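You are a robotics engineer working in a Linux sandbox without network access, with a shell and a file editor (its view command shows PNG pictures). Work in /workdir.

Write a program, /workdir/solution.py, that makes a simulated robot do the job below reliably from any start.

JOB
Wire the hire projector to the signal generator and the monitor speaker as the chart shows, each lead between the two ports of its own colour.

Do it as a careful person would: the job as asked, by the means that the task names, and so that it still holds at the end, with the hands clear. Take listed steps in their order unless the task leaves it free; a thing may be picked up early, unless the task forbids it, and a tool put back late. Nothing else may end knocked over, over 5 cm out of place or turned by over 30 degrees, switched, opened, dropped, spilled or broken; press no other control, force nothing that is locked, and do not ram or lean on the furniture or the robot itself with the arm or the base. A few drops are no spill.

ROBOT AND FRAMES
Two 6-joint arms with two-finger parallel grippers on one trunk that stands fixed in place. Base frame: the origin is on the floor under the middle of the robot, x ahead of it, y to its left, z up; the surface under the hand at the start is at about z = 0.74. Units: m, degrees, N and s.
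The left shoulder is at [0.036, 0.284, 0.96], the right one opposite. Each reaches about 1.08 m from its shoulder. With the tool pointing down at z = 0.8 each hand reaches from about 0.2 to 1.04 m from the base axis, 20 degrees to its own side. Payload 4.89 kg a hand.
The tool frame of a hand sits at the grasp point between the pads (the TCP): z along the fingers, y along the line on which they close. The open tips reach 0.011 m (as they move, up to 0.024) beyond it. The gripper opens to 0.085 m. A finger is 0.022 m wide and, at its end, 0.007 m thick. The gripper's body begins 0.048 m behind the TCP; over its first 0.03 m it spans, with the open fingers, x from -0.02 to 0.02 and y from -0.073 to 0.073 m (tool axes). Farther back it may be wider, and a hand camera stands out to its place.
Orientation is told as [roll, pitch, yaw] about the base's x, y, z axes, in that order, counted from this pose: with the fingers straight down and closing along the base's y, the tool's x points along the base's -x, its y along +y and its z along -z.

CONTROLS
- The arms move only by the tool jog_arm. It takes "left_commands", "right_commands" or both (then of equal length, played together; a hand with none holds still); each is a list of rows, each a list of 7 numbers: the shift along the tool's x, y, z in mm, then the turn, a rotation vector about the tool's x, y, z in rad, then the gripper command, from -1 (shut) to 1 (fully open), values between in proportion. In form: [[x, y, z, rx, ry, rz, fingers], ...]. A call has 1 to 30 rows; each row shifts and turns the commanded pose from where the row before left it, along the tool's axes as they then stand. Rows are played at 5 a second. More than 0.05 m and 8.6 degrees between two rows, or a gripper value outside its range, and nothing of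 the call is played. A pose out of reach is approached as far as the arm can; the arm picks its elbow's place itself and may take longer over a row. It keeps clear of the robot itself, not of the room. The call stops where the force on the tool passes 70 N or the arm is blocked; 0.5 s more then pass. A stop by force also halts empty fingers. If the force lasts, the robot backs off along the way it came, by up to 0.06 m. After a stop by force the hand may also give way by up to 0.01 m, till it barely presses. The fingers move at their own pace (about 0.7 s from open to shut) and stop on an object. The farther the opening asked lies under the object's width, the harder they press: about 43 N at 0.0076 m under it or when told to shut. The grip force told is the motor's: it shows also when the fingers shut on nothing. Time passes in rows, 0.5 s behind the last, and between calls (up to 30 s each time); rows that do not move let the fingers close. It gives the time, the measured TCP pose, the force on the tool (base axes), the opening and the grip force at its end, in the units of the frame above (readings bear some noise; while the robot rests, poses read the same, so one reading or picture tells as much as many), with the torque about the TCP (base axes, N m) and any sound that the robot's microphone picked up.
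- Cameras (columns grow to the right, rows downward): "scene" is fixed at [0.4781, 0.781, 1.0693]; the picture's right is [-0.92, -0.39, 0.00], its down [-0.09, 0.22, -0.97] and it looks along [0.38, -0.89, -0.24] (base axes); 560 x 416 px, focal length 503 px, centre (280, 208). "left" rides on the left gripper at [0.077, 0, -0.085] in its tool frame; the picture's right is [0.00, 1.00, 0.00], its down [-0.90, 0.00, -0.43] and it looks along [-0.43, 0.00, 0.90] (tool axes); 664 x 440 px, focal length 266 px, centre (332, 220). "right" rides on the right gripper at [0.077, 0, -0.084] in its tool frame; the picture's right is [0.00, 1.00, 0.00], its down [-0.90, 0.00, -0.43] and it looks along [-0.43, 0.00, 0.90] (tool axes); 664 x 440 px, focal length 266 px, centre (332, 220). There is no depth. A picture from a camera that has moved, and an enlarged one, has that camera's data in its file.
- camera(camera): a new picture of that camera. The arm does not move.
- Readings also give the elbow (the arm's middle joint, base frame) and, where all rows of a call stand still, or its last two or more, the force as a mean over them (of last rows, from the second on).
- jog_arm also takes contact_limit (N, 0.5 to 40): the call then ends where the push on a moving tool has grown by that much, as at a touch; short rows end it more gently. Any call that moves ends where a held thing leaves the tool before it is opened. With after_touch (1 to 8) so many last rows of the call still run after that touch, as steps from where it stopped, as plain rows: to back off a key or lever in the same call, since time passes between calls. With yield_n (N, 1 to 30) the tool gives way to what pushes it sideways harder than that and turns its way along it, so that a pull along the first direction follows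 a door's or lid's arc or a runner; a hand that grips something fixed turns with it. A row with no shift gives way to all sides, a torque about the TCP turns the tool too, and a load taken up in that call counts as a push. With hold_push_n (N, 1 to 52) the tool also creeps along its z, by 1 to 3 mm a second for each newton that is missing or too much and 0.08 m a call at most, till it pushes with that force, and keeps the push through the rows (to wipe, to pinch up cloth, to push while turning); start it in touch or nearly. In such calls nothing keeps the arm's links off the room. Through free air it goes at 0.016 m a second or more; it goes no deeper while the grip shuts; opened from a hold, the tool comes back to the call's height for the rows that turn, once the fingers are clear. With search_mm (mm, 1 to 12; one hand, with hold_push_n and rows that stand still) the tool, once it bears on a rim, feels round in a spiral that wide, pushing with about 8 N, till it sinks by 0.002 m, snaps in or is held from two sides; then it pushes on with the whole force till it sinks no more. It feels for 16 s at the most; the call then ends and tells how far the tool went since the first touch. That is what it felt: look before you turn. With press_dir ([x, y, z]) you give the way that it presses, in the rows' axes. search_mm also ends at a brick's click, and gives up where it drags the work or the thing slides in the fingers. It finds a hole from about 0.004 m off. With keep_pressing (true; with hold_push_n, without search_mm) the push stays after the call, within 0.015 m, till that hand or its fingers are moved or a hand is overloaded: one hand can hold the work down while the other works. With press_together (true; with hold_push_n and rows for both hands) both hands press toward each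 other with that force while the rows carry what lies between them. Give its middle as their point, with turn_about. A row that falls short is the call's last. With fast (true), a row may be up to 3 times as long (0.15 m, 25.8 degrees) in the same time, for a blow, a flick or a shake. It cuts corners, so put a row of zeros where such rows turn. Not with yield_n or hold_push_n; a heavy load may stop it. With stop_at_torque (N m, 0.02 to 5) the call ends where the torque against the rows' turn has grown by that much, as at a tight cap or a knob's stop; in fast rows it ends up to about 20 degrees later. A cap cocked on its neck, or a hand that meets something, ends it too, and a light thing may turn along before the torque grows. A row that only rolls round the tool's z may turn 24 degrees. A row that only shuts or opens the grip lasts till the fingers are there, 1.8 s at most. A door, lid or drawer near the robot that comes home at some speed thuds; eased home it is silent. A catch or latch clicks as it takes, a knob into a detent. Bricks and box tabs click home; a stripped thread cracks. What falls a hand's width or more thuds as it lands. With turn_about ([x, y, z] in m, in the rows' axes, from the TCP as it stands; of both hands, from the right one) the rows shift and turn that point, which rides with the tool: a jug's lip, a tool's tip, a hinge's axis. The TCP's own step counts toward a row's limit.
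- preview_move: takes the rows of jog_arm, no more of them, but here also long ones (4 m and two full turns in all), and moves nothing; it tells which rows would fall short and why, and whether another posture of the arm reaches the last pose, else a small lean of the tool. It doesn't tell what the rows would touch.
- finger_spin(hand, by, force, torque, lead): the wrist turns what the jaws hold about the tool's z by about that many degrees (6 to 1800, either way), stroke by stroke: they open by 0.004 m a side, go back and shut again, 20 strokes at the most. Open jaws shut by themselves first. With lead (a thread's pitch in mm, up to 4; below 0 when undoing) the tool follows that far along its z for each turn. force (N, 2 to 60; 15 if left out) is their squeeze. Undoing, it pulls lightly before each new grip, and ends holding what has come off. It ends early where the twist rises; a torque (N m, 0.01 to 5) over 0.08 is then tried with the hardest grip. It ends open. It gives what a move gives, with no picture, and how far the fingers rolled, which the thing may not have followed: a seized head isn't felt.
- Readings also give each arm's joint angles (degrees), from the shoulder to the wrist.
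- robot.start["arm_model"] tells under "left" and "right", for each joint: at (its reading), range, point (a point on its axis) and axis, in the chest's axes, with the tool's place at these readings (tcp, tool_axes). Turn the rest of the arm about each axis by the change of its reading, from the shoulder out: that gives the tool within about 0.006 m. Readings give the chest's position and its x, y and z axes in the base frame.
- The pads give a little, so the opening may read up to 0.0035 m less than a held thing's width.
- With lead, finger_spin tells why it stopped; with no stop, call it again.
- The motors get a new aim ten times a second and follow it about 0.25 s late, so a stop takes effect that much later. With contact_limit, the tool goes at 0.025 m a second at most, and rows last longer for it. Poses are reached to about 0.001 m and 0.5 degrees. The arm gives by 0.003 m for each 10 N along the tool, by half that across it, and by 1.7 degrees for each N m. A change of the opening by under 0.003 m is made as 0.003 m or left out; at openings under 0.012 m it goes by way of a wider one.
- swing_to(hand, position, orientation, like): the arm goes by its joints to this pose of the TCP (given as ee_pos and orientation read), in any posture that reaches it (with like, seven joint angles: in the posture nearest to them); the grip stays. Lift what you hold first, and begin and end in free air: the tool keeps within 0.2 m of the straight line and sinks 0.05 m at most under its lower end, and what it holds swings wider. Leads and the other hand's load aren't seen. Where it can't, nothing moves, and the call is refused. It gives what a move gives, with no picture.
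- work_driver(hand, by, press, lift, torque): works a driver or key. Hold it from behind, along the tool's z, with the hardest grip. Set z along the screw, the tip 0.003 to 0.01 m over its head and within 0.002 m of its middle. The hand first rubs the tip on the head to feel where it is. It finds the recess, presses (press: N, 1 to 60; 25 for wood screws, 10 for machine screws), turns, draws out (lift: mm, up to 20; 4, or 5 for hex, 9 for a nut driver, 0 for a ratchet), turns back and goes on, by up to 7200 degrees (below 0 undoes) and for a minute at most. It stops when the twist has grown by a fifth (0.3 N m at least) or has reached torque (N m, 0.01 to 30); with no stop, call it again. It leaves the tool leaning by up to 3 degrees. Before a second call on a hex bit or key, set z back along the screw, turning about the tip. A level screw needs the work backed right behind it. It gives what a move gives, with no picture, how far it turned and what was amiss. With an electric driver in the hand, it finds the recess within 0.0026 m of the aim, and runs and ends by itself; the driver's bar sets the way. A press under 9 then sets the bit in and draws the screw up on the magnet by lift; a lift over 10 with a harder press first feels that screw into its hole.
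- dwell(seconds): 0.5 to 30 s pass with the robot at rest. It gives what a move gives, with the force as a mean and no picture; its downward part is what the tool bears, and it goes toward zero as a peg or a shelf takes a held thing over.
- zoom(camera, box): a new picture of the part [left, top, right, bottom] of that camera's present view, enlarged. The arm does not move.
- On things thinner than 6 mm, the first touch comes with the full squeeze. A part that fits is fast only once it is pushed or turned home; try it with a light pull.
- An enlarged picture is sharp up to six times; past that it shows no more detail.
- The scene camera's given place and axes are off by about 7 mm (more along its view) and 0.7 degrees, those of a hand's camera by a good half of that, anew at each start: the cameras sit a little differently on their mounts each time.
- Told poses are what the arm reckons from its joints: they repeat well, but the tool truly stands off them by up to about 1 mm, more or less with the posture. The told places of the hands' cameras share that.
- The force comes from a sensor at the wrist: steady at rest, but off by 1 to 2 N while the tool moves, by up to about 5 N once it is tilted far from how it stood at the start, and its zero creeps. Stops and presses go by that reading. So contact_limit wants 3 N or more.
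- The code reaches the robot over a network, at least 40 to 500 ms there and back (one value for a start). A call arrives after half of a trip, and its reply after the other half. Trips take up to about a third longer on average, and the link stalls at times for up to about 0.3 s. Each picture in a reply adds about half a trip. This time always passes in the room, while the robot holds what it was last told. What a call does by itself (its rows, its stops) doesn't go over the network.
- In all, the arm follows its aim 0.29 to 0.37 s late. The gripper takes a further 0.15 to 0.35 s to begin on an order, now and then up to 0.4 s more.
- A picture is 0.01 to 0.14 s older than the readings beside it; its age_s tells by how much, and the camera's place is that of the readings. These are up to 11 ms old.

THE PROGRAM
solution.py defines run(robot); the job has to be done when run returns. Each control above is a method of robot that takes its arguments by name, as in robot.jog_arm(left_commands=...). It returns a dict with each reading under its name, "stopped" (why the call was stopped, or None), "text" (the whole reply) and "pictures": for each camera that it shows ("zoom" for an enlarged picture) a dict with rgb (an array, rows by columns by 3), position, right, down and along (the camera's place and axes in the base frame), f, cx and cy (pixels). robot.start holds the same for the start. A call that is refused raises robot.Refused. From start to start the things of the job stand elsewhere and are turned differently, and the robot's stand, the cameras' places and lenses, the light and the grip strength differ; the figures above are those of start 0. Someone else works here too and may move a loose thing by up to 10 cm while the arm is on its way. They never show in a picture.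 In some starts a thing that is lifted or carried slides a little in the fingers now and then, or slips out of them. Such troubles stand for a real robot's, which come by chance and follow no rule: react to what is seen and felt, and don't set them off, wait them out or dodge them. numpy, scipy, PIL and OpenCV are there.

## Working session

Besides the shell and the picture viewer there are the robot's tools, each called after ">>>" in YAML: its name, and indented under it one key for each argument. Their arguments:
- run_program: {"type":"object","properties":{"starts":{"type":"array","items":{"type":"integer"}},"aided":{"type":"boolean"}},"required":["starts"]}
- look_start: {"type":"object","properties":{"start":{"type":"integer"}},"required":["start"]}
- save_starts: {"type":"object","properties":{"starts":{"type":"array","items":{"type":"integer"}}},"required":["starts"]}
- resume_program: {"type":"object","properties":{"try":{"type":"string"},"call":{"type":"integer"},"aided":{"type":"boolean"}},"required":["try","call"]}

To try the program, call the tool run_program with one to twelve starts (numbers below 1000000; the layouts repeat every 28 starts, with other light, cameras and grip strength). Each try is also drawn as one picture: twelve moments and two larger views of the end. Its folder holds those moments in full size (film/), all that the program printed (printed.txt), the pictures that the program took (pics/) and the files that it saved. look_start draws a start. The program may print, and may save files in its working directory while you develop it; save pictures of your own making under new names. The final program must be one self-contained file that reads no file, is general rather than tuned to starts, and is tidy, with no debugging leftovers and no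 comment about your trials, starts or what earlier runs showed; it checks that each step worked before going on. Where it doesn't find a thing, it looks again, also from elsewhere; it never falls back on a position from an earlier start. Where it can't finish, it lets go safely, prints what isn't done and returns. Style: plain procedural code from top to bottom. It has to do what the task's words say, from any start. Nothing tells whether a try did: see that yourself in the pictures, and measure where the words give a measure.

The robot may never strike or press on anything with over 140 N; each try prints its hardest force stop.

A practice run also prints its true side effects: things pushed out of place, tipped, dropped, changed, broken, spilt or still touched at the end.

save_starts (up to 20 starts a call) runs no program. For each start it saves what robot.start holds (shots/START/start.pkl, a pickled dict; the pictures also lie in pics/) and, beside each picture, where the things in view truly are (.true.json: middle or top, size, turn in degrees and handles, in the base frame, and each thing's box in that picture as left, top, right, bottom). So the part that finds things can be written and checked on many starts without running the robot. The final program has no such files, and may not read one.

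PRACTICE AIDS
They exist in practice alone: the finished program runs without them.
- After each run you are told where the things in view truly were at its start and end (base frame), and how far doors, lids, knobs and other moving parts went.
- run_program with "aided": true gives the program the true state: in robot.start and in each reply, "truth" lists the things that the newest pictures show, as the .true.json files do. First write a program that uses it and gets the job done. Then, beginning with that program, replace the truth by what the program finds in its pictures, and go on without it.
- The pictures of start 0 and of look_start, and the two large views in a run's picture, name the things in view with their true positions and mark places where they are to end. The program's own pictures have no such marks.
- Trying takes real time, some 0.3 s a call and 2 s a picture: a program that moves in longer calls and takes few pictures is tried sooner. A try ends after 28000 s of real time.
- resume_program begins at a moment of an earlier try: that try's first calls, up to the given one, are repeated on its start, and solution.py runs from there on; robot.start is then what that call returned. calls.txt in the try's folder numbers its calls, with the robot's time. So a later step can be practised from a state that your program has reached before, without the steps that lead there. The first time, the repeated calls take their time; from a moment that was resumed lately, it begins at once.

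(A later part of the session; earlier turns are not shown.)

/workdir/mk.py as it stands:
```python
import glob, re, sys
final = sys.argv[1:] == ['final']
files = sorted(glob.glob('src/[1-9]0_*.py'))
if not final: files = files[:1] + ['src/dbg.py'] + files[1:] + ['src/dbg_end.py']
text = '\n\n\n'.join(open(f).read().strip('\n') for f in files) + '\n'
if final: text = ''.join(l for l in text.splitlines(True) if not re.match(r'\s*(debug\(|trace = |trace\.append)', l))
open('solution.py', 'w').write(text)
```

```bash
cd /workdir && grep -v -e 'free?' -e 'top?' -e inspect -e '^left' -e '^right' -e '^chest' runs/036_start126/log.txt | awk '/step orange/{f=1} f' | cut -c1-230 | grep -v -e 'was home' -e again | head -70
```

```text
[1084 p109] step orange None 0 (array([ 0.6662, -0.2271, -1.3676]), 'speaker', True) ('right', 0.012, 0.011118291372364851, False, 0)
[1089 p110]    hover 0.7949 [2.3098 0.2399] 0.005556
[1094 p110]    touch [ 0.0453 -0.5329  0.5279]
[1097 p110]    shut 12.5 38.4 767.2
[1109 p111]    hole [-0.8065  0.1115  0.    ] aim -1.04
[1114 p111]    met [-7.2531  0.268   0.    ] [ 1.5  0.7 -0.2]
[1116 p111]    probe True [-0.4  0.4  0. ]
[1129 p111]    push 0.0^0.0:0,0,-0 0.5^0.1:6,0,1 2.5^0.2:6,0,1 3.8^0.2:7,1,0 4.4^0.3:11,-0,1 5.2^0.4:14,-1,1 6.4^0.1:19,-0,1 7.4^-0.3:22,-1,-0 10.8^-0.1:17,-0,-1* [-20.1  -0.8  -0.4]
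[1130 p111]    home orange speaker right {'snap'} [ 3.8469  0.068  -0.2   ] [  0.2 -23.7   0.4]
[1140 p113] step orange None 0 (array([ 0.8043, -0.0283,  0.7343]), 'projector', True) ('right', 0.004, 0.095, False, 0)
[1144 p114]    spot [ 0.7128 -0.1395  0.8822] wish [ 0.6338 -0.0995] 12.64
[1148 p115]    cable 0.797 2
[1153 p115]    touch [-0.3646  0.3958  1.    ]
[1156 p115]    shut 2.4 38.4 765.4
[1176 p117] step orange None 0 (array([ 0.7012, -0.139 ,  1.3357]), 'projector', True) ('right', 0.012, 0.007997038133351213, False, 0)
[1181 p118]    hover 0.8242 [0.7427 0.1341] -0.01198
[1186 p118]    touch [ 0.0543 -0.1863  0.7026]
[1189 p118]    shut 12.5 38.5 767.3
[1197 p119]    hole [ 6.2482 -4.1946  0.    ] aim -0.9995
[1203 p119]    met [-10.3071   2.5808   0.5   ] [ 0.1  0.  -0.1]
[1205 p119]    probe True [-0.6  1.6  0. ]
[1227 p119]    push 0.0^0.0:1,1,-0 0.7^-0.1:4,2,-1 2.1^0.0:7,0,1 4.0^0.3:6,1,-1 5.6^0.1:9,2,1 6.1^0.0:12,0,2 6.9^0.5:16,2,2 8.6^0.2:16,2,1 10.8^0.3:15,2,1 13.1^0.2:16,-0,-0 15.2^0.3:15,-1,-2 16.9^0.3:17,-0,1 18.3^0.1:18,-0,0 21.0^
[1231 p119]    probe True [0. 0. 0.]
[1232 p119]    home orange projector right set() [14.8929 -9.3192 -0.3   ] [ -0.3 -15.2  -9.3]
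[1243 p119]    behind [-17.8435   3.3811  -0.8   ] 8
[1263 p119]    push 0.0^0.0:2,-1,2 0.7^-0.1:3,-0,1 2.6^0.4:3,-1,1 5.0^0.9:3,-0,2 6.8^0.6:3,-1,1 9.2^1.3:4,-0,1 9.6^1.4:8,-0,1 10.0^1.7:15,2,2 10.2^1.8:17,2,3 13.0^1.7:16,0,1 15.0^1.8:15,-0,1 17.1^2.2:15,-0,1 19.1^2.1:16,-0,0 21.1^
[1276 p119]    behind [-10.0435   2.3811  -1.9   ] 7.6
[1276 p119] TROUBLE the orange plug was not felt in its port
[1286 p120] follow generator 0.9679 [-0.  -0.7  0. ] 0
[1299 p122] follow projector 0.9044 [ 11.3 -12.9   0. ] 9.626
[1305 p124] follow speaker 0.9686 [ 0.7 -0.7  0. ] 0
[1316 p127] scan 2 ['orange'] {'orange': [[0.72, 0.86, -0.15, 0.05]]}
[1318 p128] step orange None 0 (array([ 0.8576, -0.1531,  0.0003]), 'projector', True) ('right', 0.004, 0.04, False, 0)
[1323 p129]    spot [ 0.675  -0.1531  0.7856] wish [ 0.6724 -0.1531] 0.2578
[1326 p130]    cable 0.8415 1.735e-14
[1331 p130]    touch [ 0.3502 -0.3281  1.0026]
[1334 p130]    shut 2.8 36.9 767.3
[1336 p130] TROUBLE carrying the orange lead ended early: stopped in row 1 (right hand): the force on the tool changed by as much as was asked; the commanded pose now lies on the row's line, as far along as the tool got
[1347 p131] follow generator 0.9707 [-0. -0.  0.] 0
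[1358 p133] follow projector 0.9551 [ 0.7 -0.   0. ] 0
[1364 p135] follow speaker 0.9716 [-0.   0.7  0. ] 0
[1373 p138] scan 2 ['orange'] {'orange': [[0.75, 0.86, -0.15, 0.04]]}
[1375 p139] step orange None 0 (array([ 0.8593, -0.1523,  0.0275]), 'projector', True) ('right', 0.004, 0.055, False, 0)
[1378 p140]    spot [ 0.6757 -0.1523  0.786 ] wish [ 0.6731 -0.1523] 0.2578
[1382 p141]    cable 0.8595 1
[1387 p141]    touch [0.5585 0.4549 0.7   ]
[1390 p141]    shut 2.8 37 765.2
[1392 p141] TROUBLE carrying the orange lead ended early: stopped in row 1 (right hand): the force on the tool changed by as much as was asked; the commanded pose now lies on the row's line, as far along as the tool got
[1402 p142] follow generator 0.9698 [-0. -0.  0.] 0
[1413 p144] follow projector 0.9554 [-0.7 -0.   0. ] 0
[1419 p146] follow speaker 0.9717 [-0. -0.  0.] 0
[1428 p149] scan 2 ['orange'] {'orange': [[0.81, 0.86, -0.15, 0.0]]}
[1431 p150] step orange None 0 (array([ 0.8582, -0.152 ,  0.0007]), 'projector', True) ('right', 0.004, 0.07, False, 0)
[1434 p151]    spot [ 0.675  -0.162   0.7375] wish [ 0.6724 -0.152 ] 1.033
[1438 p152]    cable 0.8405 1.735e-14
[1442 p152]    touch [ 0.9472 -0.0515  0.9   ]
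[1446 p152]    shut 2 38.6 765.3
[1447 p152] TROUBLE carrying the orange lead ended early: stopped in row 1 (right hand): the force on the tool changed by as much as was asked; the commanded pose now lies on the row's line, as far along as the tool got
[1457 p153] follow generator 0.9701 [-0. -0.  0.] 0
[1469 p155] follow projector 0.9556 [-0. -0.  0.] 0
[1477 p157] follow speaker 0.9711 [-0. -0.  0.] 0
[1485 p160] scan 2 ['orange'] {'orange': [[0.88, 0.85, -0.14, 0.28]]}
[1488 p161] step orange None 0 (array([ 0.8499, -0.1421,  0.2791]), 'projector', True) ('right', 0.004, 0.08499999999999999, False, 0)
[1491 p162]    spot [ 0.725  -0.1821  0.3099] wish [ 0.6724 -0.1421] 9.698
[1495 p163]    cable 0.7754 1.735e-14
[1500 p163]    touch [ 0.1461 -0.1128  0.9   ]
[1502 p163]    shut 3.2 38.9 765.5
[1522 p165] step orange None 0 (array([ 0.7227, -0.1672,  0.6614]), 'projector', True) ('right', 0.012, 0.007997038133351213, False, 0)
[1526 p166]    hover 0.826 [ 0.6938 -0.0032] 0.01892
[1531 p166]    touch [ 0.1627 -0.0854  0.7026]
```

```bash
cd /workdir && ls src && wc -l src/* && cat build.sh && cat ed.py
```

```text
10_head.py
20_motion.py
30_camera.py
40_ports.py
50_plugs.py
60_holds.py
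70_handle.py
80_main.py
dbg.py
dbg_end.py
exp1.py
exp2.py
exp3.py
exp4.py
exp5.py
   71 src/10_head.py
  117 src/20_motion.py
   87 src/30_camera.py
  220 src/40_ports.py
  148 src/50_plugs.py
  179 src/60_holds.py
  287 src/70_handle.py
  245 src/80_main.py
   17 src/dbg.py
   25 src/dbg_end.py
   46 src/exp1.py
   24 src/exp2.py
   37 src/exp3.py
    9 src/exp4.py
   13 src/exp5.py
 1525 total
cd /workdir; python mk.py $1; python -c "import solution"
def sub(f, a, b):
    s = open('src/' + f).read(); assert s.count(a) == 1, (f, a, s.count(a)); open('src/' + f, 'w').write(s.replace(a, b))
def func(f, name, text):
    """replace the top-level function called name"""
    s = open('src/' + f).read(); a = s.index('def %s(' % name)
    import re
    m = re.search(r'\n\n\n+(?=\S)|\n(?=# -----)', s[a:]); b = a + m.start() if m else len(s.rstrip('\n'))
    open('src/' + f, 'w').write(s[:a] + text.strip('\n') + s[b:])
```

```bash
cd /workdir && cat src/10_head.py src/20_motion.py src/30_camera.py src/40_ports.py
```

```text
"""Wire the projector to the signal generator and the speaker, each lead between the ports of its colour.

The hand cameras find the ports and are calibrated on them. Then each plug is found on the table,
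gripped from above, carried to its port, pushed home and checked.
"""
import re
from itertools import product

import cv2
import numpy as np
from scipy.ndimage import map_coordinates
from scipy.optimize import least_squares, minimize
from scipy.spatial.transform import Rotation

# The equipment, in m. Ports are listed by their distance from the panel's first port, to the right.
PANELS = {
    'generator': {'green': 0.0, 'blue': 0.032, 'red': 0.064, 'black': 0.104, 'white': 0.147},
    'projector': {'green': 0.0, 'blue': 0.032, 'red': 0.064, 'black': 0.104, 'yellow': 0.144,
                  'white': 0.180, 'orange': 0.218},
    'speaker': {'orange': 0.0},
}
# Each case: its left and right end along the panel, its depth and its height.
CASES = {'generator': (-0.028, 0.178, 0.16, 0.08), 'projector': (-0.029, 0.247, 0.16, 0.095),
         'speaker': (-0.07, 0.07, 0.16, 0.2)}
LEADS = {'black': ('generator', 'projector'), 'blue': ('generator', 'projector'),
         'green': ('generator', 'projector'), 'red': ('generator', 'projector'),
         'white': ('generator', 'projector'), 'orange': ('projector', 'speaker')}
HUES = {'green': (85, 175), 'blue': (200, 260), 'red': (-25, 11), 'orange': (11, 35), 'yellow': (35, 75)}
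TABLE_COLOUR = np.array([1.107, 1.0, 0.8])  # red, green and blue in a picture without a cast
# How the leads' log(red / green) and log(blue / green) differ from those of the table top.
TINTS = {'green': (-0.92, -0.4), 'blue': (-0.52, 0.77), 'red': (1.04, 0.09), 'orange': (0.62, -0.55)}
PORT_HEIGHT = 0.042
CABLE_LENGTH = 0.37
PLUG_RADIUS = 0.006
PLUG_HALF_LENGTH = 0.015
PLUG_WIDTH = dict.fromkeys(LEADS, 0.012) | {'black': 0.021}
EDGE_WIDTH = 0.012  # of the flat black plug, which a twist in its cable can stand on edge
PIN_LENGTH = dict.fromkeys(LEADS, 0.012) | {'black': 0.009}

# The robot.
TABLE_Z = 0.74
SIDE = {'left': 1, 'right': -1}
NEAR_DEVICES = {'left': ('generator', 'projector'), 'right': ('projector', 'speaker')}
ARM_LENGTH, WRIST_OFFSET, WRIST_LINK, WRIST_TO_TCP = 0.817, 0.134, 0.1, 0.242
OPEN = 0.085
MOST_ROWS = 30
GIVE = 0.0003  # m for each N on the tool
# The gripper and its camera as boxes in the tool's frame: the range in x, the half width in y, the range in z.
GRIPPER = [(-0.011, 0.011, 0.022, 0.0, 0.022), (-0.016, 0.016, 0.04, -0.02, 0.0), (-0.018, 0.018, 0.058, -0.04, -0.02),
           (-0.02, 0.02, 0.073, -0.08, -0.04), (-0.056, 0.1, 0.03, -0.12, -0.074), (-0.042, 0.042, 0.042, -0.2, -0.08)]

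# The handling.
# The tilt of the fingers for each device; at the tall speaker the gripper has to lean farther back.
TILT = {'generator': np.radians(15), 'projector': np.radians(15), 'speaker': np.radians(24)}
GRIP_PUSH, SHOULDER_PUSH = 25, 46
SAFE_Z = TABLE_Z + 0.245  # at this height the fingers pass over all the cases
PIN_DROP = 0.02
CABLE_WIDTH = 0.004
EASY_SPAN = 0.27
STIFF_LENGTH = 0.08  # held farther from its plug than this, a cable only drags the plug along
CELL = 0.001
UP = np.array([0.0, 0.0, 1.0])
FINGERS_DOWN = np.diag([-1.0, 1.0, -1.0])

state = {}


class Trouble(Exception):
    """A step did not work; the message says what was seen or felt."""


# ---------------------------------------------------------------- moving

def unit(v):
    return v / np.linalg.norm(v)


def heading(yaw):
    return np.array([np.cos(yaw), np.sin(yaw), 0.0])


def tool_axes(yaw, tilt, roll=0.0):
    """Tool axes with the fingers tilted from straight down toward the heading yaw (rad)."""
    return Rotation.from_euler('xyz', [roll, -tilt, yaw]).as_matrix() @ FINGERS_DOWN


def tool_angles(axes):
    roll, pitch, yaw = Rotation.from_matrix(axes @ FINGERS_DOWN).as_euler('xyz')
    return np.array([yaw, -pitch, roll])


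def pose(hand):
    roll, pitch, yaw = np.radians(state['reply'][hand + '_orientation'])
    return np.array(state['reply'][hand + '_ee_pos']), tool_axes(yaw, -pitch, roll)


def reading(hand, name):
    return np.array(state['reply'][hand + '_' + name])


def play(robot, hand, rows, **options):
    """Play rows of shifts and turns with the hand's present opening; tell why they stopped, if they did."""
    fingers = float(np.clip(2 * state[hand]['opening'] / OPEN - 1, -1, 1))
    rows = [[float(v) for v in row] + [fingers] for row in rows]
    state['reply'] = robot.jog_arm(**{hand + '_commands': rows}, **options)
    for heard in re.findall(r'heard:(.*)', state['reply']['text']):
        state['sounds'].update(re.findall(r'\w+', heard))
    return state['reply']['stopped']


def travel(robot, hand, path, step=0.045, **options):
    """Go in straight lines through a list of (position, axes); tell why that ended early, if it did."""
    poses = [pose(hand)]
    for goal, goal_axes in path:
        start, end = np.r_[poses[-1][0], tool_angles(poses[-1][1])], np.r_[goal, tool_angles(goal_axes)]
        count = int(max(np.linalg.norm((end - start)[:3]) / step, np.linalg.norm((end - start)[3:]) / 0.14)) + 1
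        poses += [(between[:3], tool_axes(*between[3:])) for between in np.linspace(start, end, count + 1)[1:]]
    for first in range(0, len(poses) - 1, MOST_ROWS):
        part = poses[first:first + MOST_ROWS + 1]
        rows = [np.r_[(there - here) @ axes * 1000, Rotation.from_matrix(axes.T @ turned).as_rotvec()]
                for (here, axes), (there, turned) in zip(part, part[1:])]
        stopped = play(robot, hand, rows, **options)
        if stopped:
            return stopped
        if np.linalg.norm(pose(hand)[0] - part[-1][0]) > 0.008 or np.linalg.norm(pose(hand)[1] - part[-1][1]) > 0.1:
            debug('SHORT', pose(hand)[0] - part[-1][0], state['reply']['text'])
            return 'the arm fell short of its aim'
    return None


def move(robot, hand, position, axes=None, **options):
    return travel(robot, hand, [(position, pose(hand)[1] if axes is None else axes)], **options)


def nudge(robot, hand, *shifts):
    """Shift the hand's aim by small steps from where it lies now, whatever load the arm bears."""
    return play(robot, hand, [np.r_[shift @ pose(hand)[1] * 1000, 0, 0, 0] for shift in shifts])


def set_opening(robot, hand, opening):
    state[hand]['opening'] = opening
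    play(robot, hand, [np.zeros(6)])


def shoulder(hand):
    return np.add(state['reply']['chest position'], state['arm_model'][hand]['point'][0])


def spare_reach(hand, position, axes):
    """How much farther the arm could stretch with its tool at this pose."""
    wrist = position - axes[:, 2] * WRIST_TO_TCP - shoulder(hand)
    pan = np.arctan2(wrist[1], wrist[0]) + SIDE[hand] * np.arcsin(min(WRIST_OFFSET / np.hypot(*wrist[:2]), 1))
    joint = wrist - WRIST_LINK * unit(np.cross(axes[:, 2], np.cross(UP, heading(pan))))
    return ARM_LENGTH - np.hypot(joint @ heading(pan), joint[2])


def nearer_hand(spot):
    return 'left' if spot[1] > 0 else 'right'


def overhead(hand, position, axes):
    """The point at a safe height over a position, drawn toward the shoulder as far as the arm's reach asks."""
    point = np.r_[position[:2], max(position[2], SAFE_Z)]
    while spare_reach(hand, point, axes) < 0.01:
        point[:2] += 0.005 * unit(shoulder(hand)[:2] - point[:2])
    return point


def go(robot, hand, position, axes):
    """Take the empty hand up, over the cases and down to a pose."""
    now, now_axes = pose(hand)
    if np.linalg.norm(position - now) > 0.002:
        path = [(overhead(hand, now, now_axes), now_axes), (overhead(hand, position, axes), axes), (position, axes)]
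        stopped = travel(robot, hand, path)
        if stopped:
            raise Trouble('the %s hand was stopped on its way: %s' % (hand, stopped))


def park(robot, hand):
    go(robot, hand, np.array([0.55, SIDE[hand] * 0.5, TABLE_Z + 0.3]), tool_axes(0, 0))


def come_over(robot, hand, position, axes):
    """Park the other hand, then bring this one to a pose."""
    park(robot, 'left' if hand == 'right' else 'right')
    go(robot, hand, position, axes)


# ---------------------------------------------------------------- cameras

def corrected(raw, error):
    """A picture with the camera's mounting error (shift and turn, in its own axes) taken out."""
    axes = np.array([raw['right'], raw['down'], raw['along']])
    return {'rgb': raw['rgb'], 'f': raw['f'], 'centre': np.array([raw['cx'], raw['cy']]), 'raw': raw,
            'position': raw['position'] + axes.T @ error[:3],
            'axes': Rotation.from_rotvec(error[3:]).as_matrix() @ axes}


def project(view, points):
    local = (points - view['position']) @ view['axes'].T
    return view['centre'] + view['f'] * local[..., :2] / np.maximum(local[..., 2:], 0.01)


def on_plane(view, pixels, point, normal):
    """Where the lines of sight through these pixels meet a plane."""
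    rays = ((pixels - view['centre']) / view['f']) @ view['axes'][:2] + view['axes'][2]
    return view['position'] + rays * ((point - view['position']) @ normal / (rays @ normal))[..., None]


def in_picture(view, points, margin=0):
    pixels = project(view, points)
    return np.all((pixels > margin) & (pixels < np.array(view['rgb'].shape[1::-1]) - margin), axis=-1)


def sample(view, image, points):
    """The values of an image of this view at a two-dimensional array of points."""
    pixels = (project(view, points) - 0.5).astype(np.float32)
    return cv2.remap(image, pixels[..., 0], pixels[..., 1], cv2.INTER_LINEAR, borderMode=cv2.BORDER_REPLICATE)


def camera_at(hand, position, axes):
    """The hand's camera as it would stand with the tool at this pose."""
    lens = state[hand]['lens']
    right, down, along = lens['axes'] @ axes.T
    raw = dict(lens['raw'], position=position + axes @ lens['position'], right=right, down=down, along=along)
    return corrected(raw, state[hand]['error'])


def facing(hand, target, axes, distance):
    """The tool position from which the camera has the target in the middle of its picture."""
    view = camera_at(hand, np.zeros(3), axes)
    return target - view['axes'][2] * distance - view['position']


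def look(robot, hand, target=None, times=1):
    """Take a picture with the hand's camera, enlarged around a point if one is given."""
    if target is None:
        raw = robot.camera(camera=hand)['pictures'][hand]
    else:
        view = camera_at(hand, *pose(hand))
        half = view['centre'] / times
        middle = np.clip(project(view, target), half, 2 * view['centre'] - half)
        box = [int(round(v)) for v in np.r_[middle - half, middle + half]]
        raw = robot.zoom(camera=hand, box=box)['pictures']['zoom']
    return corrected(dict(raw, rgb=raw['rgb'] * state[hand]['gain']), state[hand]['error'])


def colour_gain(view):
    """The factors that take the cast out of a camera's pictures, from a view of the table top."""
    spots = product(np.linspace(0.72, 0.82, 20), view['position'][1] + np.linspace(-0.15, 0.15, 40), [TABLE_Z])
    top = np.median(sample(view, view['rgb'], np.array([list(spots)]))[0], axis=0) + 1
    return np.clip(TABLE_COLOUR * top[1] / top, 0.7, 1.4).astype(np.float32)


def blur(image, sigma):
    return cv2.GaussianBlur(image.astype(np.float32), (0, 0), sigma)


def ramp(value, low, high):
    return np.clip((value - low) / (high - low), 0, 1)


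def hue_offset(hue, colour):
    """How many degrees a hue lies outside the colour's range; below zero inside it."""
    low, high = HUES[colour]
    return np.abs((hue - (low + high) / 2 + 180) % 360 - 180) - (high - low) / 2


def colour_shares(view, colour):
    """For each pixel its saturation, and how strongly it shows a colour as a share of the most nearby."""
    hue, saturation, value = cv2.split(cv2.cvtColor(blur(view['rgb'], 0.6) / 255, cv2.COLOR_RGB2HSV))
    strength = (hue_offset(hue, colour) < 0) * saturation * value
    return saturation, strength / np.maximum(cv2.dilate(strength, np.ones((9, 9))), 0.06)


# ---------------------------------------------------------------- finding the ports

def panel_point(panel, distance, height):
    x, y, yaw = panel
    return np.array([x + distance * np.sin(yaw), y - distance * np.cos(yaw), height])


def port(device, colour):
    """A port's middle and the direction into it."""
    panel = state['panels'][device]
    return panel_point(panel, PANELS[device][colour], state['port_z']), heading(panel[2])


def coloured_discs(view):
    """Upright coloured discs of a port's size at a port's height, as (colour, middle)."""
    found = []
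    for colour in HUES:
        saturation, share = colour_shares(view, colour)
        for least_saturation, least_share in product((0.25, 0.4, 0.55), (0.4, 0.6)):
            mask = np.uint8((saturation > least_saturation) & (share > least_share))
            for outline in cv2.findContours(mask, cv2.RETR_EXTERNAL, cv2.CHAIN_APPROX_NONE)[0]:
                pixels = outline[:, 0] + 0.5
                if len(pixels) < 12:
                    continue
                middle = on_plane(view, pixels.mean(0), UP * (TABLE_Z + PORT_HEIGHT), UP)
                if not 0.1 < middle[0] - view['position'][0] < 0.6:
                    continue
                rim = on_plane(view, pixels, middle, heading(0))
                radii = np.linalg.norm(rim - rim.mean(0), axis=1)
                known = any(c == colour and np.linalg.norm(m - middle) < 0.01 for c, m in found)
                if 0.0068 < radii.mean() < 0.0115 and radii.std() < 0.0014 and not known:
                    found.append((colour, middle))
    return found


def rough_panels(view):
    """Sort the discs into panels: for each device seen, the middles of its ports by colour."""
    discs = coloured_discs(view)
    panels = {}
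    for device in ('projector', 'generator', 'speaker'):
        ports, best = PANELS[device], {}
        for colour, middle in discs:
            if colour not in ports:
                continue
            row = {}
            for other, place in discs:
                gap = ports.get(other, 9) - ports[colour]
                if (abs(place[1] - middle[1] + gap) < 0.005 + 0.08 * abs(gap)
                        and abs(place[0] - middle[0]) < 0.006 + 0.2 * abs(gap)):
                    row[other] = place
            if device == 'speaker':
                end = panels.get('projector', {}).get('yellow')
                fits = end is not None and middle[1] < end[1] - 0.14 and abs(middle[0] - end[0]) < 0.11
            else:
                fits = len(row) >= 3 and ('yellow' in row) == (device == 'projector')
                fits = fits and (device == 'projector' or 'projector' in panels)
            if fits and len(row) > len(best):
                best = row
        if best:
            panels[device] = best
            discs = [(c, m) for c, m in discs if m is not best.get(c)]
    return panels


def find_hole(view, middle, inward, colour, reach):
    """Match a port's opening near where it is expected; give its middle, or None if it doesn't show."""
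    if not in_picture(view, middle, 15):
        return None
    cell, across = 0.0002, np.cross(UP, inward)
    half = np.array([50, 25] if colour == 'black' else [24, 24])
    spread = int(reach / cell)
    wide, high = np.meshgrid(*[np.arange(-n, n + 1) * cell for n in half])
    if colour == 'black':
        pattern = np.exp(-(np.maximum(np.abs(wide) - 0.0081, np.abs(high) - 0.0033) / 0.0005) ** 2)
    else:
        pattern = ramp(np.hypot(wide, high), 0.0019, 0.0025)
    wide, high = np.meshgrid(*[np.arange(-n, n + 1) * cell for n in half + spread])
    face = np.log(sample(view, view['rgb'], middle + wide[..., None] * across + high[..., None] * UP).max(2) + 10)
    match = cv2.matchTemplate(blur(face, 1.5) - blur(face, 8), blur(pattern, 1.5) - blur(pattern, 8),
                              cv2.TM_CCOEFF_NORMED)
    i, j = np.array(np.unravel_index(match[1:-1, 1:-1].argmax(), match[1:-1, 1:-1].shape)) + 1
    if match[i, j] < (0.5 if colour == 'black' else 0.7):
        return None
    shift = [k - spread + np.clip((a - c) / min(2 * (a - 2 * b + c), -1e-9), -1, 1)
             for k, (a, b, c) in ((j, match[i, j - 1:j + 2]), (i, match[i - 1:i + 2, j]))]
    hole = middle + cell * (shift[0] * across + shift[1] * UP)
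    if colour in HUES:
        ring = hole + 0.0045 * np.array([[UP, -UP, across, -across]])
        hue = cv2.cvtColor(sample(view, view['rgb'], ring) / 255, cv2.COLOR_RGB2HSV)[0, :, 0]
        if np.median(hue_offset(hue, colour)) > 15:
            return None
    return hole


def sight_ports(hand, view, reach):
    """All ports that show in a picture, as (picture, device, colour, pixel, weight)."""
    sightings = []
    for device in NEAR_DEVICES[hand]:
        for colour in PANELS[device]:
            hole = find_hole(view, *port(device, colour), colour, reach)
            if hole is not None:
                sightings.append((view['raw'], device, colour, project(view, hole), 1.0))
    return sightings


def adjust(hand, sightings):
    """Fit the camera's mounting error and the panels' places to all sightings; give the median misfit."""
    devices = NEAR_DEVICES[hand]
    start = np.r_[state[hand]['error'], state['port_z'], np.ravel([state['panels'][device] for device in devices])]
    pictures = {id(raw): raw for raw, *_ in sightings}

    def misfits(x):
        views = {key: corrected(raw, x[:6]) for key, raw in pictures.items()}
        panels = dict(zip(devices, x[7:].reshape(-1, 3)))
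        parts = [x[:6] / [0.05, 0.05, 0.08, 0.08, 0.08, 0.08], x[9::3] / 0.5, (x[6:] - start[6:])]
        for raw, device, colour, pixel, weight in sightings:
            view, point = views[id(raw)], panel_point(panels[device], PANELS[device][colour], x[6])
            scale = 1000 * (point - view['position']) @ view['axes'][2] / view['f']
            parts.append((project(view, point) - pixel) * scale * weight)
        return np.concatenate(parts)

    fit = least_squares(misfits, start, x_scale=0.01, loss='soft_l1', f_scale=0.2)
    state[hand]['error'], state['port_z'] = fit.x[:6], fit.x[6]
    state['panels'].update(zip(devices, fit.x[7:].reshape(-1, 3)))
    return np.median(np.abs(fit.fun[-2 * len(sightings):])) / 1000


def locate_panels(robot, hand):
    """Look along the row of devices until this hand's two are seen; give the rough sightings."""
    wanted = NEAR_DEVICES[hand]
    for x, y, z in ((0.7, 0.13, 0.18), (0.68, 0.25, 0.2), (0.68, 0.02, 0.2), (0.62, 0.13, 0.24), (0.74, 0.18, 0.15)):
        move(robot, hand, np.array([x, SIDE[hand] * y, TABLE_Z + z]), tool_axes(0, 0.56))
        view = look(robot, hand)
        panels = rough_panels(view)
        if all(device in panels for device in wanted):
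            break
    else:
        raise Trouble('the %s hand does not see the ports of the %s and the %s' % (hand, *wanted))
    sightings = []
    for device in wanted:
        ports = panels[device]
        first = np.mean([middle[:2] + [0, PANELS[device][c]] for c, middle in ports.items()], axis=0)
        state['panels'][device] = np.r_[first, 0.0]
        sightings += [(view['raw'], device, c, project(view, middle), 0.2) for c, middle in ports.items()]
    return sightings


def survey(robot, hand):
    """Measure the ports from several sides, which also calibrates the hand's camera."""
    near = ('projector', 'blue') if hand == 'left' else ('projector', 'black')
    far = ('generator', 'red') if hand == 'left' else ('speaker', 'orange')
    looks = [(near, 0, 35, 0.2, 0.012), (near, 35, 20, 0.2, 0.012), (near, 0, 0, 0.22, 0.007),
             (near, -35, 20, 0.2, 0.007), (far, -25, 25, 0.22, 0.012), (far, 25, 25, 0.22, 0.007),
             (far, 0, 20, 0.19, 0.007)]
    for farther in (0, 0.02, 0.04):
        state[hand]['error'] = np.zeros(6)
        sightings = locate_panels(robot, hand)
        adjust(hand, sightings)
        for target, yaw, tilt, distance, reach in looks:
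            axes = tool_axes(*np.radians([yaw, tilt]))
            middle = port(*target)[0]
            move(robot, hand, facing(hand, middle, axes, distance + farther), axes)
            sightings += sight_ports(hand, look(robot, hand, middle, 2), reach)
            misfit = adjust(hand, sightings)
        debug('survey', hand, len(sightings), misfit * 1000, state[hand]['error'] * 1000, state['port_z'], state['panels'])
        devices = [device for _, device, *_ in sightings]
        if misfit < 0.0005 and len(devices) >= 25 and min(map(devices.count, NEAR_DEVICES[hand])) >= 3:
            return
    raise Trouble('the pictures of the %s hand do not agree on the ports' % hand)


def follow_panel(robot, device):
    """Find a device again by the coloured rings of its ports, in case it has been pushed; give the picture."""
    rings = {colour: distance for colour, distance in PANELS[device].items() if colour in HUES}
    panel, centre = state['panels'][device], np.mean(list(rings.values()))
    middle = panel_point(panel, centre, state['port_z'])
    hand, axes = nearer_hand(middle), tool_axes(0, np.radians(20))
    come_over(robot, hand, facing(hand, middle, axes, 0.33), axes)
    view = look(robot, hand, middle, 2)
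    masks = {}
    for colour in rings:
        saturation, share = colour_shares(view, colour)
        masks[colour] = blur(ramp(saturation, 0.33, 0.5) * ramp(share, 0.3, 0.55), 1.5)
    angles = np.radians(np.r_[np.arange(0, 360, 45), np.arange(0, 181, 45)])
    radii, weights = np.repeat([0.0065, 0.0115], [8, 5]), np.repeat([1 / 8, -1 / 5], [8, 5])

    def match(shifts, turn):
        right = np.cross(heading(panel[2] + turn), UP)
        outline = radii[:, None] * (np.outer(np.cos(angles), right) + np.outer(np.sin(angles), UP))
        return np.mean([sample(view, masks[colour], middle + shifts[:, None] + (distance - centre) * right + outline)
                        @ weights for colour, distance in rings.items()], axis=0) - 0.3 * abs(turn)

    for reach in (0.015, 0.11):
        shift, turn = np.zeros(3), 0.0
        for steps, turn_step in ((np.arange(-reach, reach, 0.003), 0.06), (0.0007 * np.arange(-8, 9), 0.012)):
            shifts = shift + np.array(list(product(steps, steps, [0])))
            turns = turn + turn_step * np.arange(-6, 7)
            scores = np.array([match(shifts, trial) for trial in turns])
            i, j = np.unravel_index(scores.argmax(), scores.shape)
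            shift, turn = shifts[j], turns[i]
        debug('follow', device, float(scores.max()), shift * 1000, float(np.degrees(turn)))
        if scores.max() > 0.78:
            yaw = panel[2] + turn
            state['panels'][device] = np.r_[panel_point([*(middle + shift)[:2], yaw], -centre, 0)[:2], yaw]
            break
    return view


def prepare(robot):
    state.update(reply=robot.start, arm_model=robot.start['arm_model'], panels={}, port_z=TABLE_Z + PORT_HEIGHT,
                 seated=set(), pressed=set(), stiff=set(), sounds=set(), sought=set(), lost=set(), laid={},
                 loose={colour: [] for colour in LEADS}, moves=dict.fromkeys(LEADS, 0), misses=dict.fromkeys(LEADS, 0))
    for hand in SIDE:
        raw, (position, axes) = robot.start['pictures'][hand], pose(hand)
        lens = {'raw': raw, 'position': axes.T @ (raw['position'] - position),
                'axes': np.array([raw['right'], raw['down'], raw['along']]) @ axes}
        state[hand] = {'lens': lens, 'error': np.zeros(6), 'gain': colour_gain(corrected(raw, np.zeros(6))),
                       'opening': OPEN, 'aim': 0.0}
```

```bash
cd /workdir && cat src/50_plugs.py src/60_holds.py
```

```text
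# ---------------------------------------------------------------- finding the plugs

def solids():
    """The cases and the seated plugs as boxes: origin, axes (inward, right, up), low corner, high corner."""
    boxes = []
    for device, panel in state['panels'].items():
        left, right, depth, height = CASES[device]
        origin, inward = panel_point(panel, 0, TABLE_Z), heading(panel[2])
        axes = np.array([inward, np.cross(inward, UP), UP])
        boxes.append((origin, axes, (-0.003, left - 0.003, 0), (depth, right + 0.003, height + 0.003)))
        for colour in PANELS[device]:
            if (device, colour) in state['seated']:
                half = PLUG_WIDTH[colour] / 2 + 0.002
                boxes.append((port(device, colour)[0], axes, (-0.042, -half, -0.008), (0, half, 0.008)))
    return boxes


def table_map(hand, view):
    """The picture redrawn on the table top, with a layer for each lead that tells where it shows."""
    level = UP * (TABLE_Z + PLUG_RADIUS)
    size = np.array(view['rgb'].shape[1::-1])
    outline = on_plane(view, size * np.array([[0, 0], [1, 0], [1, 1], [0, 1]]), level, UP)[:, :2]
    origin = np.maximum(outline.min(0), view['position'][:2] - [0.2, 0.4])
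    end = np.minimum(outline.max(0), view['position'][:2] + [0.33, 0.4])
    x, y = np.meshgrid(*[np.arange(a, b, CELL) for a, b in zip(origin, end)], indexing='ij')
    points = np.stack([x, y, np.full(x.shape, level[2])], axis=-1)
    hidden = np.zeros(view['rgb'].shape[:2], np.uint8)
    boxes = [base + np.array(list(product(*zip(low, high)))) @ axes for base, axes, low, high in solids()]
    for corners in boxes + finger_corners(hand):
        cv2.fillConvexPoly(hidden, cv2.convexHull(project(view, corners).astype(np.int32)), 1)
    framed = in_picture(view, points, 1)
    seen = framed & (sample(view, hidden, points) == 0)

    light = np.log(sample(view, blur(view['rgb'], 0.4 * CELL * view['f'] / 0.28), points) + 8)
    tone = np.stack([light.mean(2), light[..., 0] - light[..., 1], light[..., 2] - light[..., 1]], axis=-1)
    usual = np.median(tone[seen], axis=0)
    bare = (seen & (np.linalg.norm((tone - usual) / [0.6, 0.08, 0.08], axis=-1) < 1))[..., None]
    tone -= (blur(tone * bare, 18) + 0.01 * usual) / (blur(bare, 18)[..., None] + 0.01)
    brightness, tint = tone[..., 0], tone[..., 1:]
    strength = np.linalg.norm(tint, axis=-1) + 1e-6
    layers = {}
    for colour, full in TINTS.items():
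        share = tint @ full / np.dot(full, full)
        layers[colour] = ramp(share, 0.3, 0.6) * ramp(tint @ unit(np.array(full)) / strength, 0.85, 0.93)
    coolness = tint[..., 1] - 0.5 * tint[..., 0] + 0.03 * np.minimum(brightness, 0)
    grey = (1 - ramp(strength, 0.3, 0.4)) * ramp(coolness, 0.05, 0.12)
    layers['white'] = grey * ramp(brightness, -0.4, -0.2)
    wider_than_white_plugs = cv2.getStructuringElement(cv2.MORPH_ELLIPSE, (17, 17))
    glare = cv2.morphologyEx(np.uint8(layers['white'] * seen > 0.4), cv2.MORPH_OPEN, wider_than_white_plugs)
    layers['black'] = np.where(glare, grey, grey - layers['white'])
    not_table = np.pad(np.uint8((blur(grey, 2) > 0.1) | ~framed), 45, constant_values=1)
    seen &= cv2.morphologyEx(not_table, cv2.MORPH_OPEN, np.ones((45, 45)))[45:-45, 45:-45] == 0
    layers = {colour: (layer * seen).astype(np.float32) for colour, layer in layers.items()}
    return {'view': view, 'origin': origin, 'framed': framed.astype(np.float32), 'seen': seen.astype(np.float32),
            'layers': layers, 'any': np.minimum(sum(layers.values()), 1)}


def finger_corners(hand):
    """A box around the fingers, which hide what lies behind them."""
    position, axes = pose(hand)
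    half = float(reading(hand, 'finger_gap')) / 2
    boxes = []
    for side in (-1, 1):
        tip = [(x, side * (half + y), 0.023 - 0.25 * half) for x in (-0.013, 0.013) for y in (-0.001, 0.009)]
        root = [(x, side * y, -0.05) for x in (-0.02, 0.02) for y in (0, 0.075)]
        boxes.append(position + np.array(tip + root) @ axes.T)
    return boxes


def patch(table, layer, place, along, across, outside=0.0):
    """A layer's values on a grid laid out from a place (x, y, yaw), ahead of it and to its left."""
    a, b = np.meshgrid(along, across, indexing='ij')
    x = place[0] + a * np.cos(place[2]) - b * np.sin(place[2]) - table['origin'][0]
    y = place[1] + a * np.sin(place[2]) + b * np.cos(place[2]) - table['origin'][1]
    return map_coordinates(layer, [x / CELL, y / CELL], order=1, cval=outside)


def seen_from(place, point):
    """How far a point lies ahead of a place and to its left."""
    dx, dy = point[:2] - place[:2]
    return np.array([dx * np.cos(place[2]) + dy * np.sin(place[2]), dy * np.cos(place[2]) - dx * np.sin(place[2])])


def ahead(place, distance):
    return place + distance * heading(place[2])


def span(low, high):
    return np.arange(low, high + 0.0005, 0.001)


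def outline_fit(table, colour, place, half):
    """How well a plug's outline fits at a place, up to 1: body, pin and cable, and none of its colour around."""
    front = PLUG_HALF_LENGTH
    along, across = span(-0.0345, 0.0345), span(-half - 0.0045, half + 0.0045)
    own, anything = [patch(table, layer, place, along, across) for layer in (table['layers'][colour], table['any'])]
    a, b = np.meshgrid(along, np.abs(across), indexing='ij')
    body = (np.abs(a) < front) & (b < half)
    sides = (np.abs(a) < front) & (b > half)
    shoulders = (np.abs(np.abs(a) - front - 0.003) < 0.003) & (b < half) & (b > np.where(a < 0, 0.004, half - 0.003))
    tail, beyond = (b < 0.002) & (a < -front), (b < 0.002) & (a > front + PIN_LENGTH[colour] + 0.001)
    filled = 0.55 * own + 0.45 * anything
    return (filled[body].mean() - 0.7 * own[sides].mean() - 0.5 * own[shoulders].mean()
            + 0.3 * (filled[tail].mean() - own[beyond].mean() - 1))


def plug_fit(table, colour, place):
    widths = [PLUG_WIDTH[colour]] + [EDGE_WIDTH] * (colour == 'black')
    return max(outline_fit(table, colour, place, width / 2) for width in widths)


def fit_plug(table, colour, trials):
    """Refine the best of some trial places; give the fit and the place (x, y, yaw of the body)."""
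    place = max(trials, key=lambda trial: plug_fit(table, colour, trial))
    simplex = place + np.vstack([np.zeros(3), np.diag([0.002, 0.002, 0.12])])
    fit = minimize(lambda trial: -plug_fit(table, colour, trial), place, method='Nelder-Mead',
                   options={'initial_simplex': simplex, 'xatol': 0.001, 'fatol': 0.001})
    return -fit.fun, fit.x


def find_plugs(table, colour):
    """The loose plugs of one colour, the best first, each as its fit and its place."""
    thick = blur(table['layers'][colour], 0.35 * PLUG_WIDTH[colour] / CELL)
    found = []
    for _ in range(10):
        i, j = np.unravel_index(thick.argmax(), thick.shape)
        if thick[i, j] < 0.45:
            break
        cv2.circle(thick, (int(j), int(i)), 14, 0, -1)
        middle = table['origin'] + CELL * np.array([i, j])
        score, place = fit_plug(table, colour, [ahead(np.r_[middle, yaw], shift) for shift in (-0.007, 0, 0.007)
                                                for yaw in np.radians(np.arange(-180, 180, 15))])
        if all(patch(table, table[layer], place, span(-0.035, front), span(-0.01, 0.01)).mean() > 0.93
               for layer, front in (('framed', 0.027), ('seen', 0.008))):
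            found.append((score, place))
    plugs = []
    for score, place in sorted(found, key=lambda pair: -pair[0]):
        apart = [np.abs(seen_from(other, place)) > [0.035, 0.8 * PLUG_WIDTH[colour]] for _, other in plugs]
        if score > 0.45 and all(np.any(gaps) for gaps in apart):
            plugs.append((score, place))
    return plugs


def look_down(robot, hand, spot, times=2, aside=0.0):
    """Map the table around a spot from above it, or from some way to its left."""
    axes = tool_axes(0, 0)
    come_over(robot, hand, overhead(hand, [np.clip(spot[0] + 0.02, 0.6, 0.9), spot[1] + aside, TABLE_Z], axes), axes)
    return table_map(hand, look(robot, hand, np.array([spot[0] - 0.03, spot[1], TABLE_Z]), times))


# ---------------------------------------------------------------- choosing where to grip and where to lay down

def open_ends(colour):
    return [device for device in LEADS[colour] if (device, colour) not in state['seated']]


def depth_under(colour, point):
    """How far a point lies inside the bow in which a lead hangs once both its ends are in."""
    first, second = [port(device, colour)[0] for device in LEADS[colour]]
    middle = (first + second) / 2
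    aside = abs(point[1] - middle[1])
    return min(first[1] - middle[1] + 0.02 - aside, point[0] - middle[0] + 0.17 - 0.8 * max(aside - 0.06, 0))


def is_enclosed(point):
    return any(depth_under(colour, point) > 0 for colour in LEADS if not open_ends(colour))


def grip_back(tilt):
    """How far the TCP stands behind a plug's middle when the tilted pads hold the rear part of its body."""
    return 0.014 + 0.022 * np.sin(tilt) - 0.011 * np.cos(tilt) - 0.004 * np.tan(tilt)


def grip_pose(place, tilt):
    """The tool's pose with its fingertips on the table at a place."""
    height = 0.022 * np.cos(tilt) + 0.011 * abs(np.sin(tilt)) + 0.0014
    return np.array([place[0], place[1], TABLE_Z + height]), tool_axes(place[2], tilt)


def has_room(hand, position, axes):
    """Whether the arm reaches a pose and its gripper stays clear of the cases and the seated plugs."""
    points = [point for x0, x1, half, z0, z1 in GRIPPER
              for point in product(np.linspace(x0, x1, 5), np.linspace(-half, half, 9), np.linspace(z0, z1, 4))]
    points = position + np.array(points) @ axes.T
    for origin, box_axes, low, high in solids():
        local = (points - origin) @ box_axes.T
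        if np.any(np.all((local < high) & (local > [*low[:2], -1]), axis=1)):
            return False
    return spare_reach(hand, position, axes) > 0.008 and spare_reach(hand, np.r_[position[:2], SAFE_Z], axes) > -0.02


def clutter(table, place, along, inner, outer):
    """The area in mm2 that is not bare table in two strips, one on each side of a place."""
    across = np.r_[-span(inner, outer), span(inner, outer)]
    return patch(table, table['any'] + 1 - table['seen'], place, span(*along), across, 1.0).sum()


def is_crossed(table, colour, place, along, half):
    others = sum(table['layers'][other] for other in TINTS if other != colour)
    return patch(table, others, place, span(*along), span(-half, half)).sum() > 12


def lies_free(table, colour, plug):
    """Whether the fingers can come down beside a plug and take nothing else with it."""
    half = PLUG_WIDTH[colour] / 2
    beside = clutter(table, plug, (-0.02, 0.012), half + 0.003, half + 0.013)
    in_front = clutter(table, plug, (0.016, 0.024), half + 0.001, half + 0.005)
    debug('   free?', colour, plug, float(beside), float(in_front))
    return beside + in_front < 15 and not is_crossed(table, colour, plug, (-0.018, 0.024), half + 0.002)


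def raised_grip(table, colour, plug):
    """How far ahead of its middle a plug can be taken with the fingertips raised, or None.

    Nothing may lie across it, and nothing thicker than a cable where the fingers would come down.
    """
    half = PLUG_WIDTH[colour] / 2
    thick = cv2.morphologyEx(table['any'] + 1 - table['seen'], cv2.MORPH_OPEN, np.ones((9, 9)))
    along, strips = span(-0.012, 0.012), np.outer([-1, 1], span(half + 0.005, half + 0.013)).ravel()
    beside, shift = min((patch(table, thick, ahead(plug, shift), along, strips, 1.0).sum() + 500 * abs(shift), shift)
                        for shift in (-0.006, 0, 0.006, 0.012))
    dark = patch(table, table['layers']['black'], plug, span(-0.014, 0.014), span(0.002 - half, half - 0.002)).sum()
    debug('   top?', float(beside), shift, float(dark))
    crossed = (dark > 15 and colour != 'black') or is_crossed(table, colour, plug, (-0.014, 0.014), half - 0.002)
    return None if crossed or beside > 40 else shift


def trace_cable(table, colour, plug):
    """Places on the cable behind a plug, 5 mm apart from 30 mm on, each heading toward the plug."""
    filled = 0.6 * table['layers'][colour] + 0.4 * table['any'] + 0.35 * (table['framed'] - table['seen'])
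    places = [ahead(plug, -0.02)]
    for _ in range(42):
        turns = np.linspace(-0.45, 0.45, 19)
        fits = [patch(table, filled, places[-1] + [0, 0, turn], span(-0.012, -0.002), span(-0.001, 0.001)).mean()
                - 0.1 * abs(turn) for turn in turns]
        if max(fits) < 0.3:
            break
        places.append(ahead(places[-1] + [0, 0, turns[np.argmax(fits)]], -0.005))
    return [np.r_[middle[:2], np.arctan2(*(front - back)[1::-1])]
            for front, middle, back in zip(places, places[2:], places[4:])]


def shows_cable(table, colour, place, length):
    return patch(table, table['layers'][colour], place, span(-length / 2, length / 2), span(-0.002, 0.002)).max(1)


def cable_height(tables, colour, place):
    """How high a cable lies over the level of two maps, from how far it shifts between them."""
    across = span(-0.007, 0.007)
    offsets, slants = [], []
    for table in tables:
        shows = patch(table, table['layers'][colour], place, span(-0.003, 0.003), across).mean(0)
        offsets.append(shows @ across / (shows.sum() + 1e-6))
        slants.append(seen_from(place, table['view']['position'])[1] / (table['view']['position'][2] - TABLE_Z))
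    return (offsets[0] - offsets[1]) / (slants[1] - slants[0])


def find_hold(table, colour, plug, hands, tilt):
    """The best way to take a plug: by its body if that lies free, or else by its cable, as near as can be.

    A body that lies on or beside cables can also be taken with the fingertips raised above them.
    """
    cable = trace_cable(table, colour, plug)
    options = [(place, CABLE_WIDTH, 0.03 + 0.005 * number, 0) for number, place in enumerate(cable)
               if number > 1 and not is_enclosed(place) and shows_cable(table, colour, place, 0.02).mean() > 0.5
               and clutter(table, place, (-0.013, 0.013), 0.005, 0.015) < 15
               and not is_crossed(table, colour, place, (-0.013, 0.013), 0.005)]
    covered = any(shows_cable(table, colour, place, 0.006).min() < 0.3 for place in cable[:24] if is_enclosed(place))
    shift = raised_grip(table, colour, plug)
    if lies_free(table, colour, plug):
        body = (ahead(plug, -grip_back(tilt)), PLUG_WIDTH[colour], grip_back(tilt), 0)
        options.insert(len(options) if covered else 0, body)
    elif shift is not None:
        near = sum(covered or behind < STIFF_LENGTH for _, _, behind, _ in options)
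        options.insert(near, (ahead(plug, shift), PLUG_WIDTH[colour], -shift, CABLE_WIDTH))
    holds = []
    for place, width, behind, raised in options:
        leans = (0,) if raised else (0, tilt) if width == CABLE_WIDTH else (tilt,)
        for backward, lean, hand in product((False, True), leans, hands):
            grip = np.r_[place[:2], (place[2] + np.pi * (1 + backward)) % (2 * np.pi) - np.pi]
            if abs(grip[2]) < np.radians(75 if backward else 135) and has_room(hand, *grip_pose(grip, lean)):
                holds.append({'hand': hand, 'colour': colour, 'plug': plug, 'place': grip, 'tilt': lean,
                              'width': width, 'behind': behind, 'backward': backward, 'raised': raised})
                break
    return holds[3 * max(state['misses'][colour] - 1, 0) % len(holds)] if holds else None


def laying_place(hold, spot):
    """The place of the hand that lays a plug at a spot; held from the front, the plug is left lying crosswise."""
    if not hold['backward']:
        return ahead(spot, -hold['behind'])
    if hold['behind'] > STIFF_LENGTH:
        return np.r_[ahead(spot, -hold['behind'])[:2], hold['place'][2]]
    return ahead(np.r_[spot[:2], -np.copysign(np.radians(100), spot[2])], hold['behind'])


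def free_spot(table, hold, wish, partner):
    """A place for a plug near the wished one: on bare table, in its cable's reach and under no other lead's bow.

    It heads away from the lead's other end, so that the cable doesn't spring when it is let go.
    """
    colour, hand = hold['colour'], hold['hand']
    taken = table['any'] - 0.7 * table['layers'][colour] + 1 - table['seen']
    bows = [other for number, other in enumerate(LEADS) if number < list(LEADS).index(colour) or not open_ends(other)]
    front = state['panels']['projector'][0]
    along, across = span(-0.035, 0.035)[::2], span(-0.03, 0.03)[::2]
    spots = []
    for x, y in product(np.arange(front - 0.225, front - 0.035, 0.01), wish[1] + np.arange(-0.12, 0.121, 0.01)):
        dragged = np.arctan2(hold['plug'][1] - y, max(hold['plug'][0] - x, 0.02))
        spot = np.array([x, y, dragged if hold['behind'] > STIFF_LENGTH else np.clip(5 * (y - partner[1]), -0.8, 0.8)])
        place = laying_place(hold, spot)
        cost = patch(table, taken, spot, along, across, 1.0).sum() / 8
        cost += patch(table, taken, (x, y, 0), along, span(*sorted([0, wish[1] - y]))[::2], 1.0).sum() / 16
        cost += patch(table, taken, place, along / 3, across / 2, 1.0).sum() / 24
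        cost += 100 * np.linalg.norm(spot[:2] - wish[:2]) + 5000 * max(front - 0.275 - place[0], 0)
        cost += 1000 * max([0] + [depth_under(other, ahead(spot, 0.035)) for other in bows])
        cost += 500 * max(np.linalg.norm(ahead(spot, -0.025)[:2] - partner[:2]) - EASY_SPAN + 0.02, 0)
        if len(open_ends(colour)) == 2:
            cost += 500 * max(0.05 - (y - partner[1]) * np.sign(wish[1] - partner[1]), 0)
        elif np.linalg.norm(place[:2] - partner[:2]) > CABLE_LENGTH - hold['behind'] - 0.06:
            continue
        spots.append((cost, spot))
    for cost, spot in sorted(spots, key=lambda pair: pair[0]):
        if all(has_room(hand, *grip_pose(ahead(laying_place(hold, spot), way), hold['tilt'])) for way in (0, 0.03)):
            debug('   spot', spot, 'wish', wish, float(cost))
            return spot
    raise Trouble('there is no room to lay the %s plug' % colour)
```

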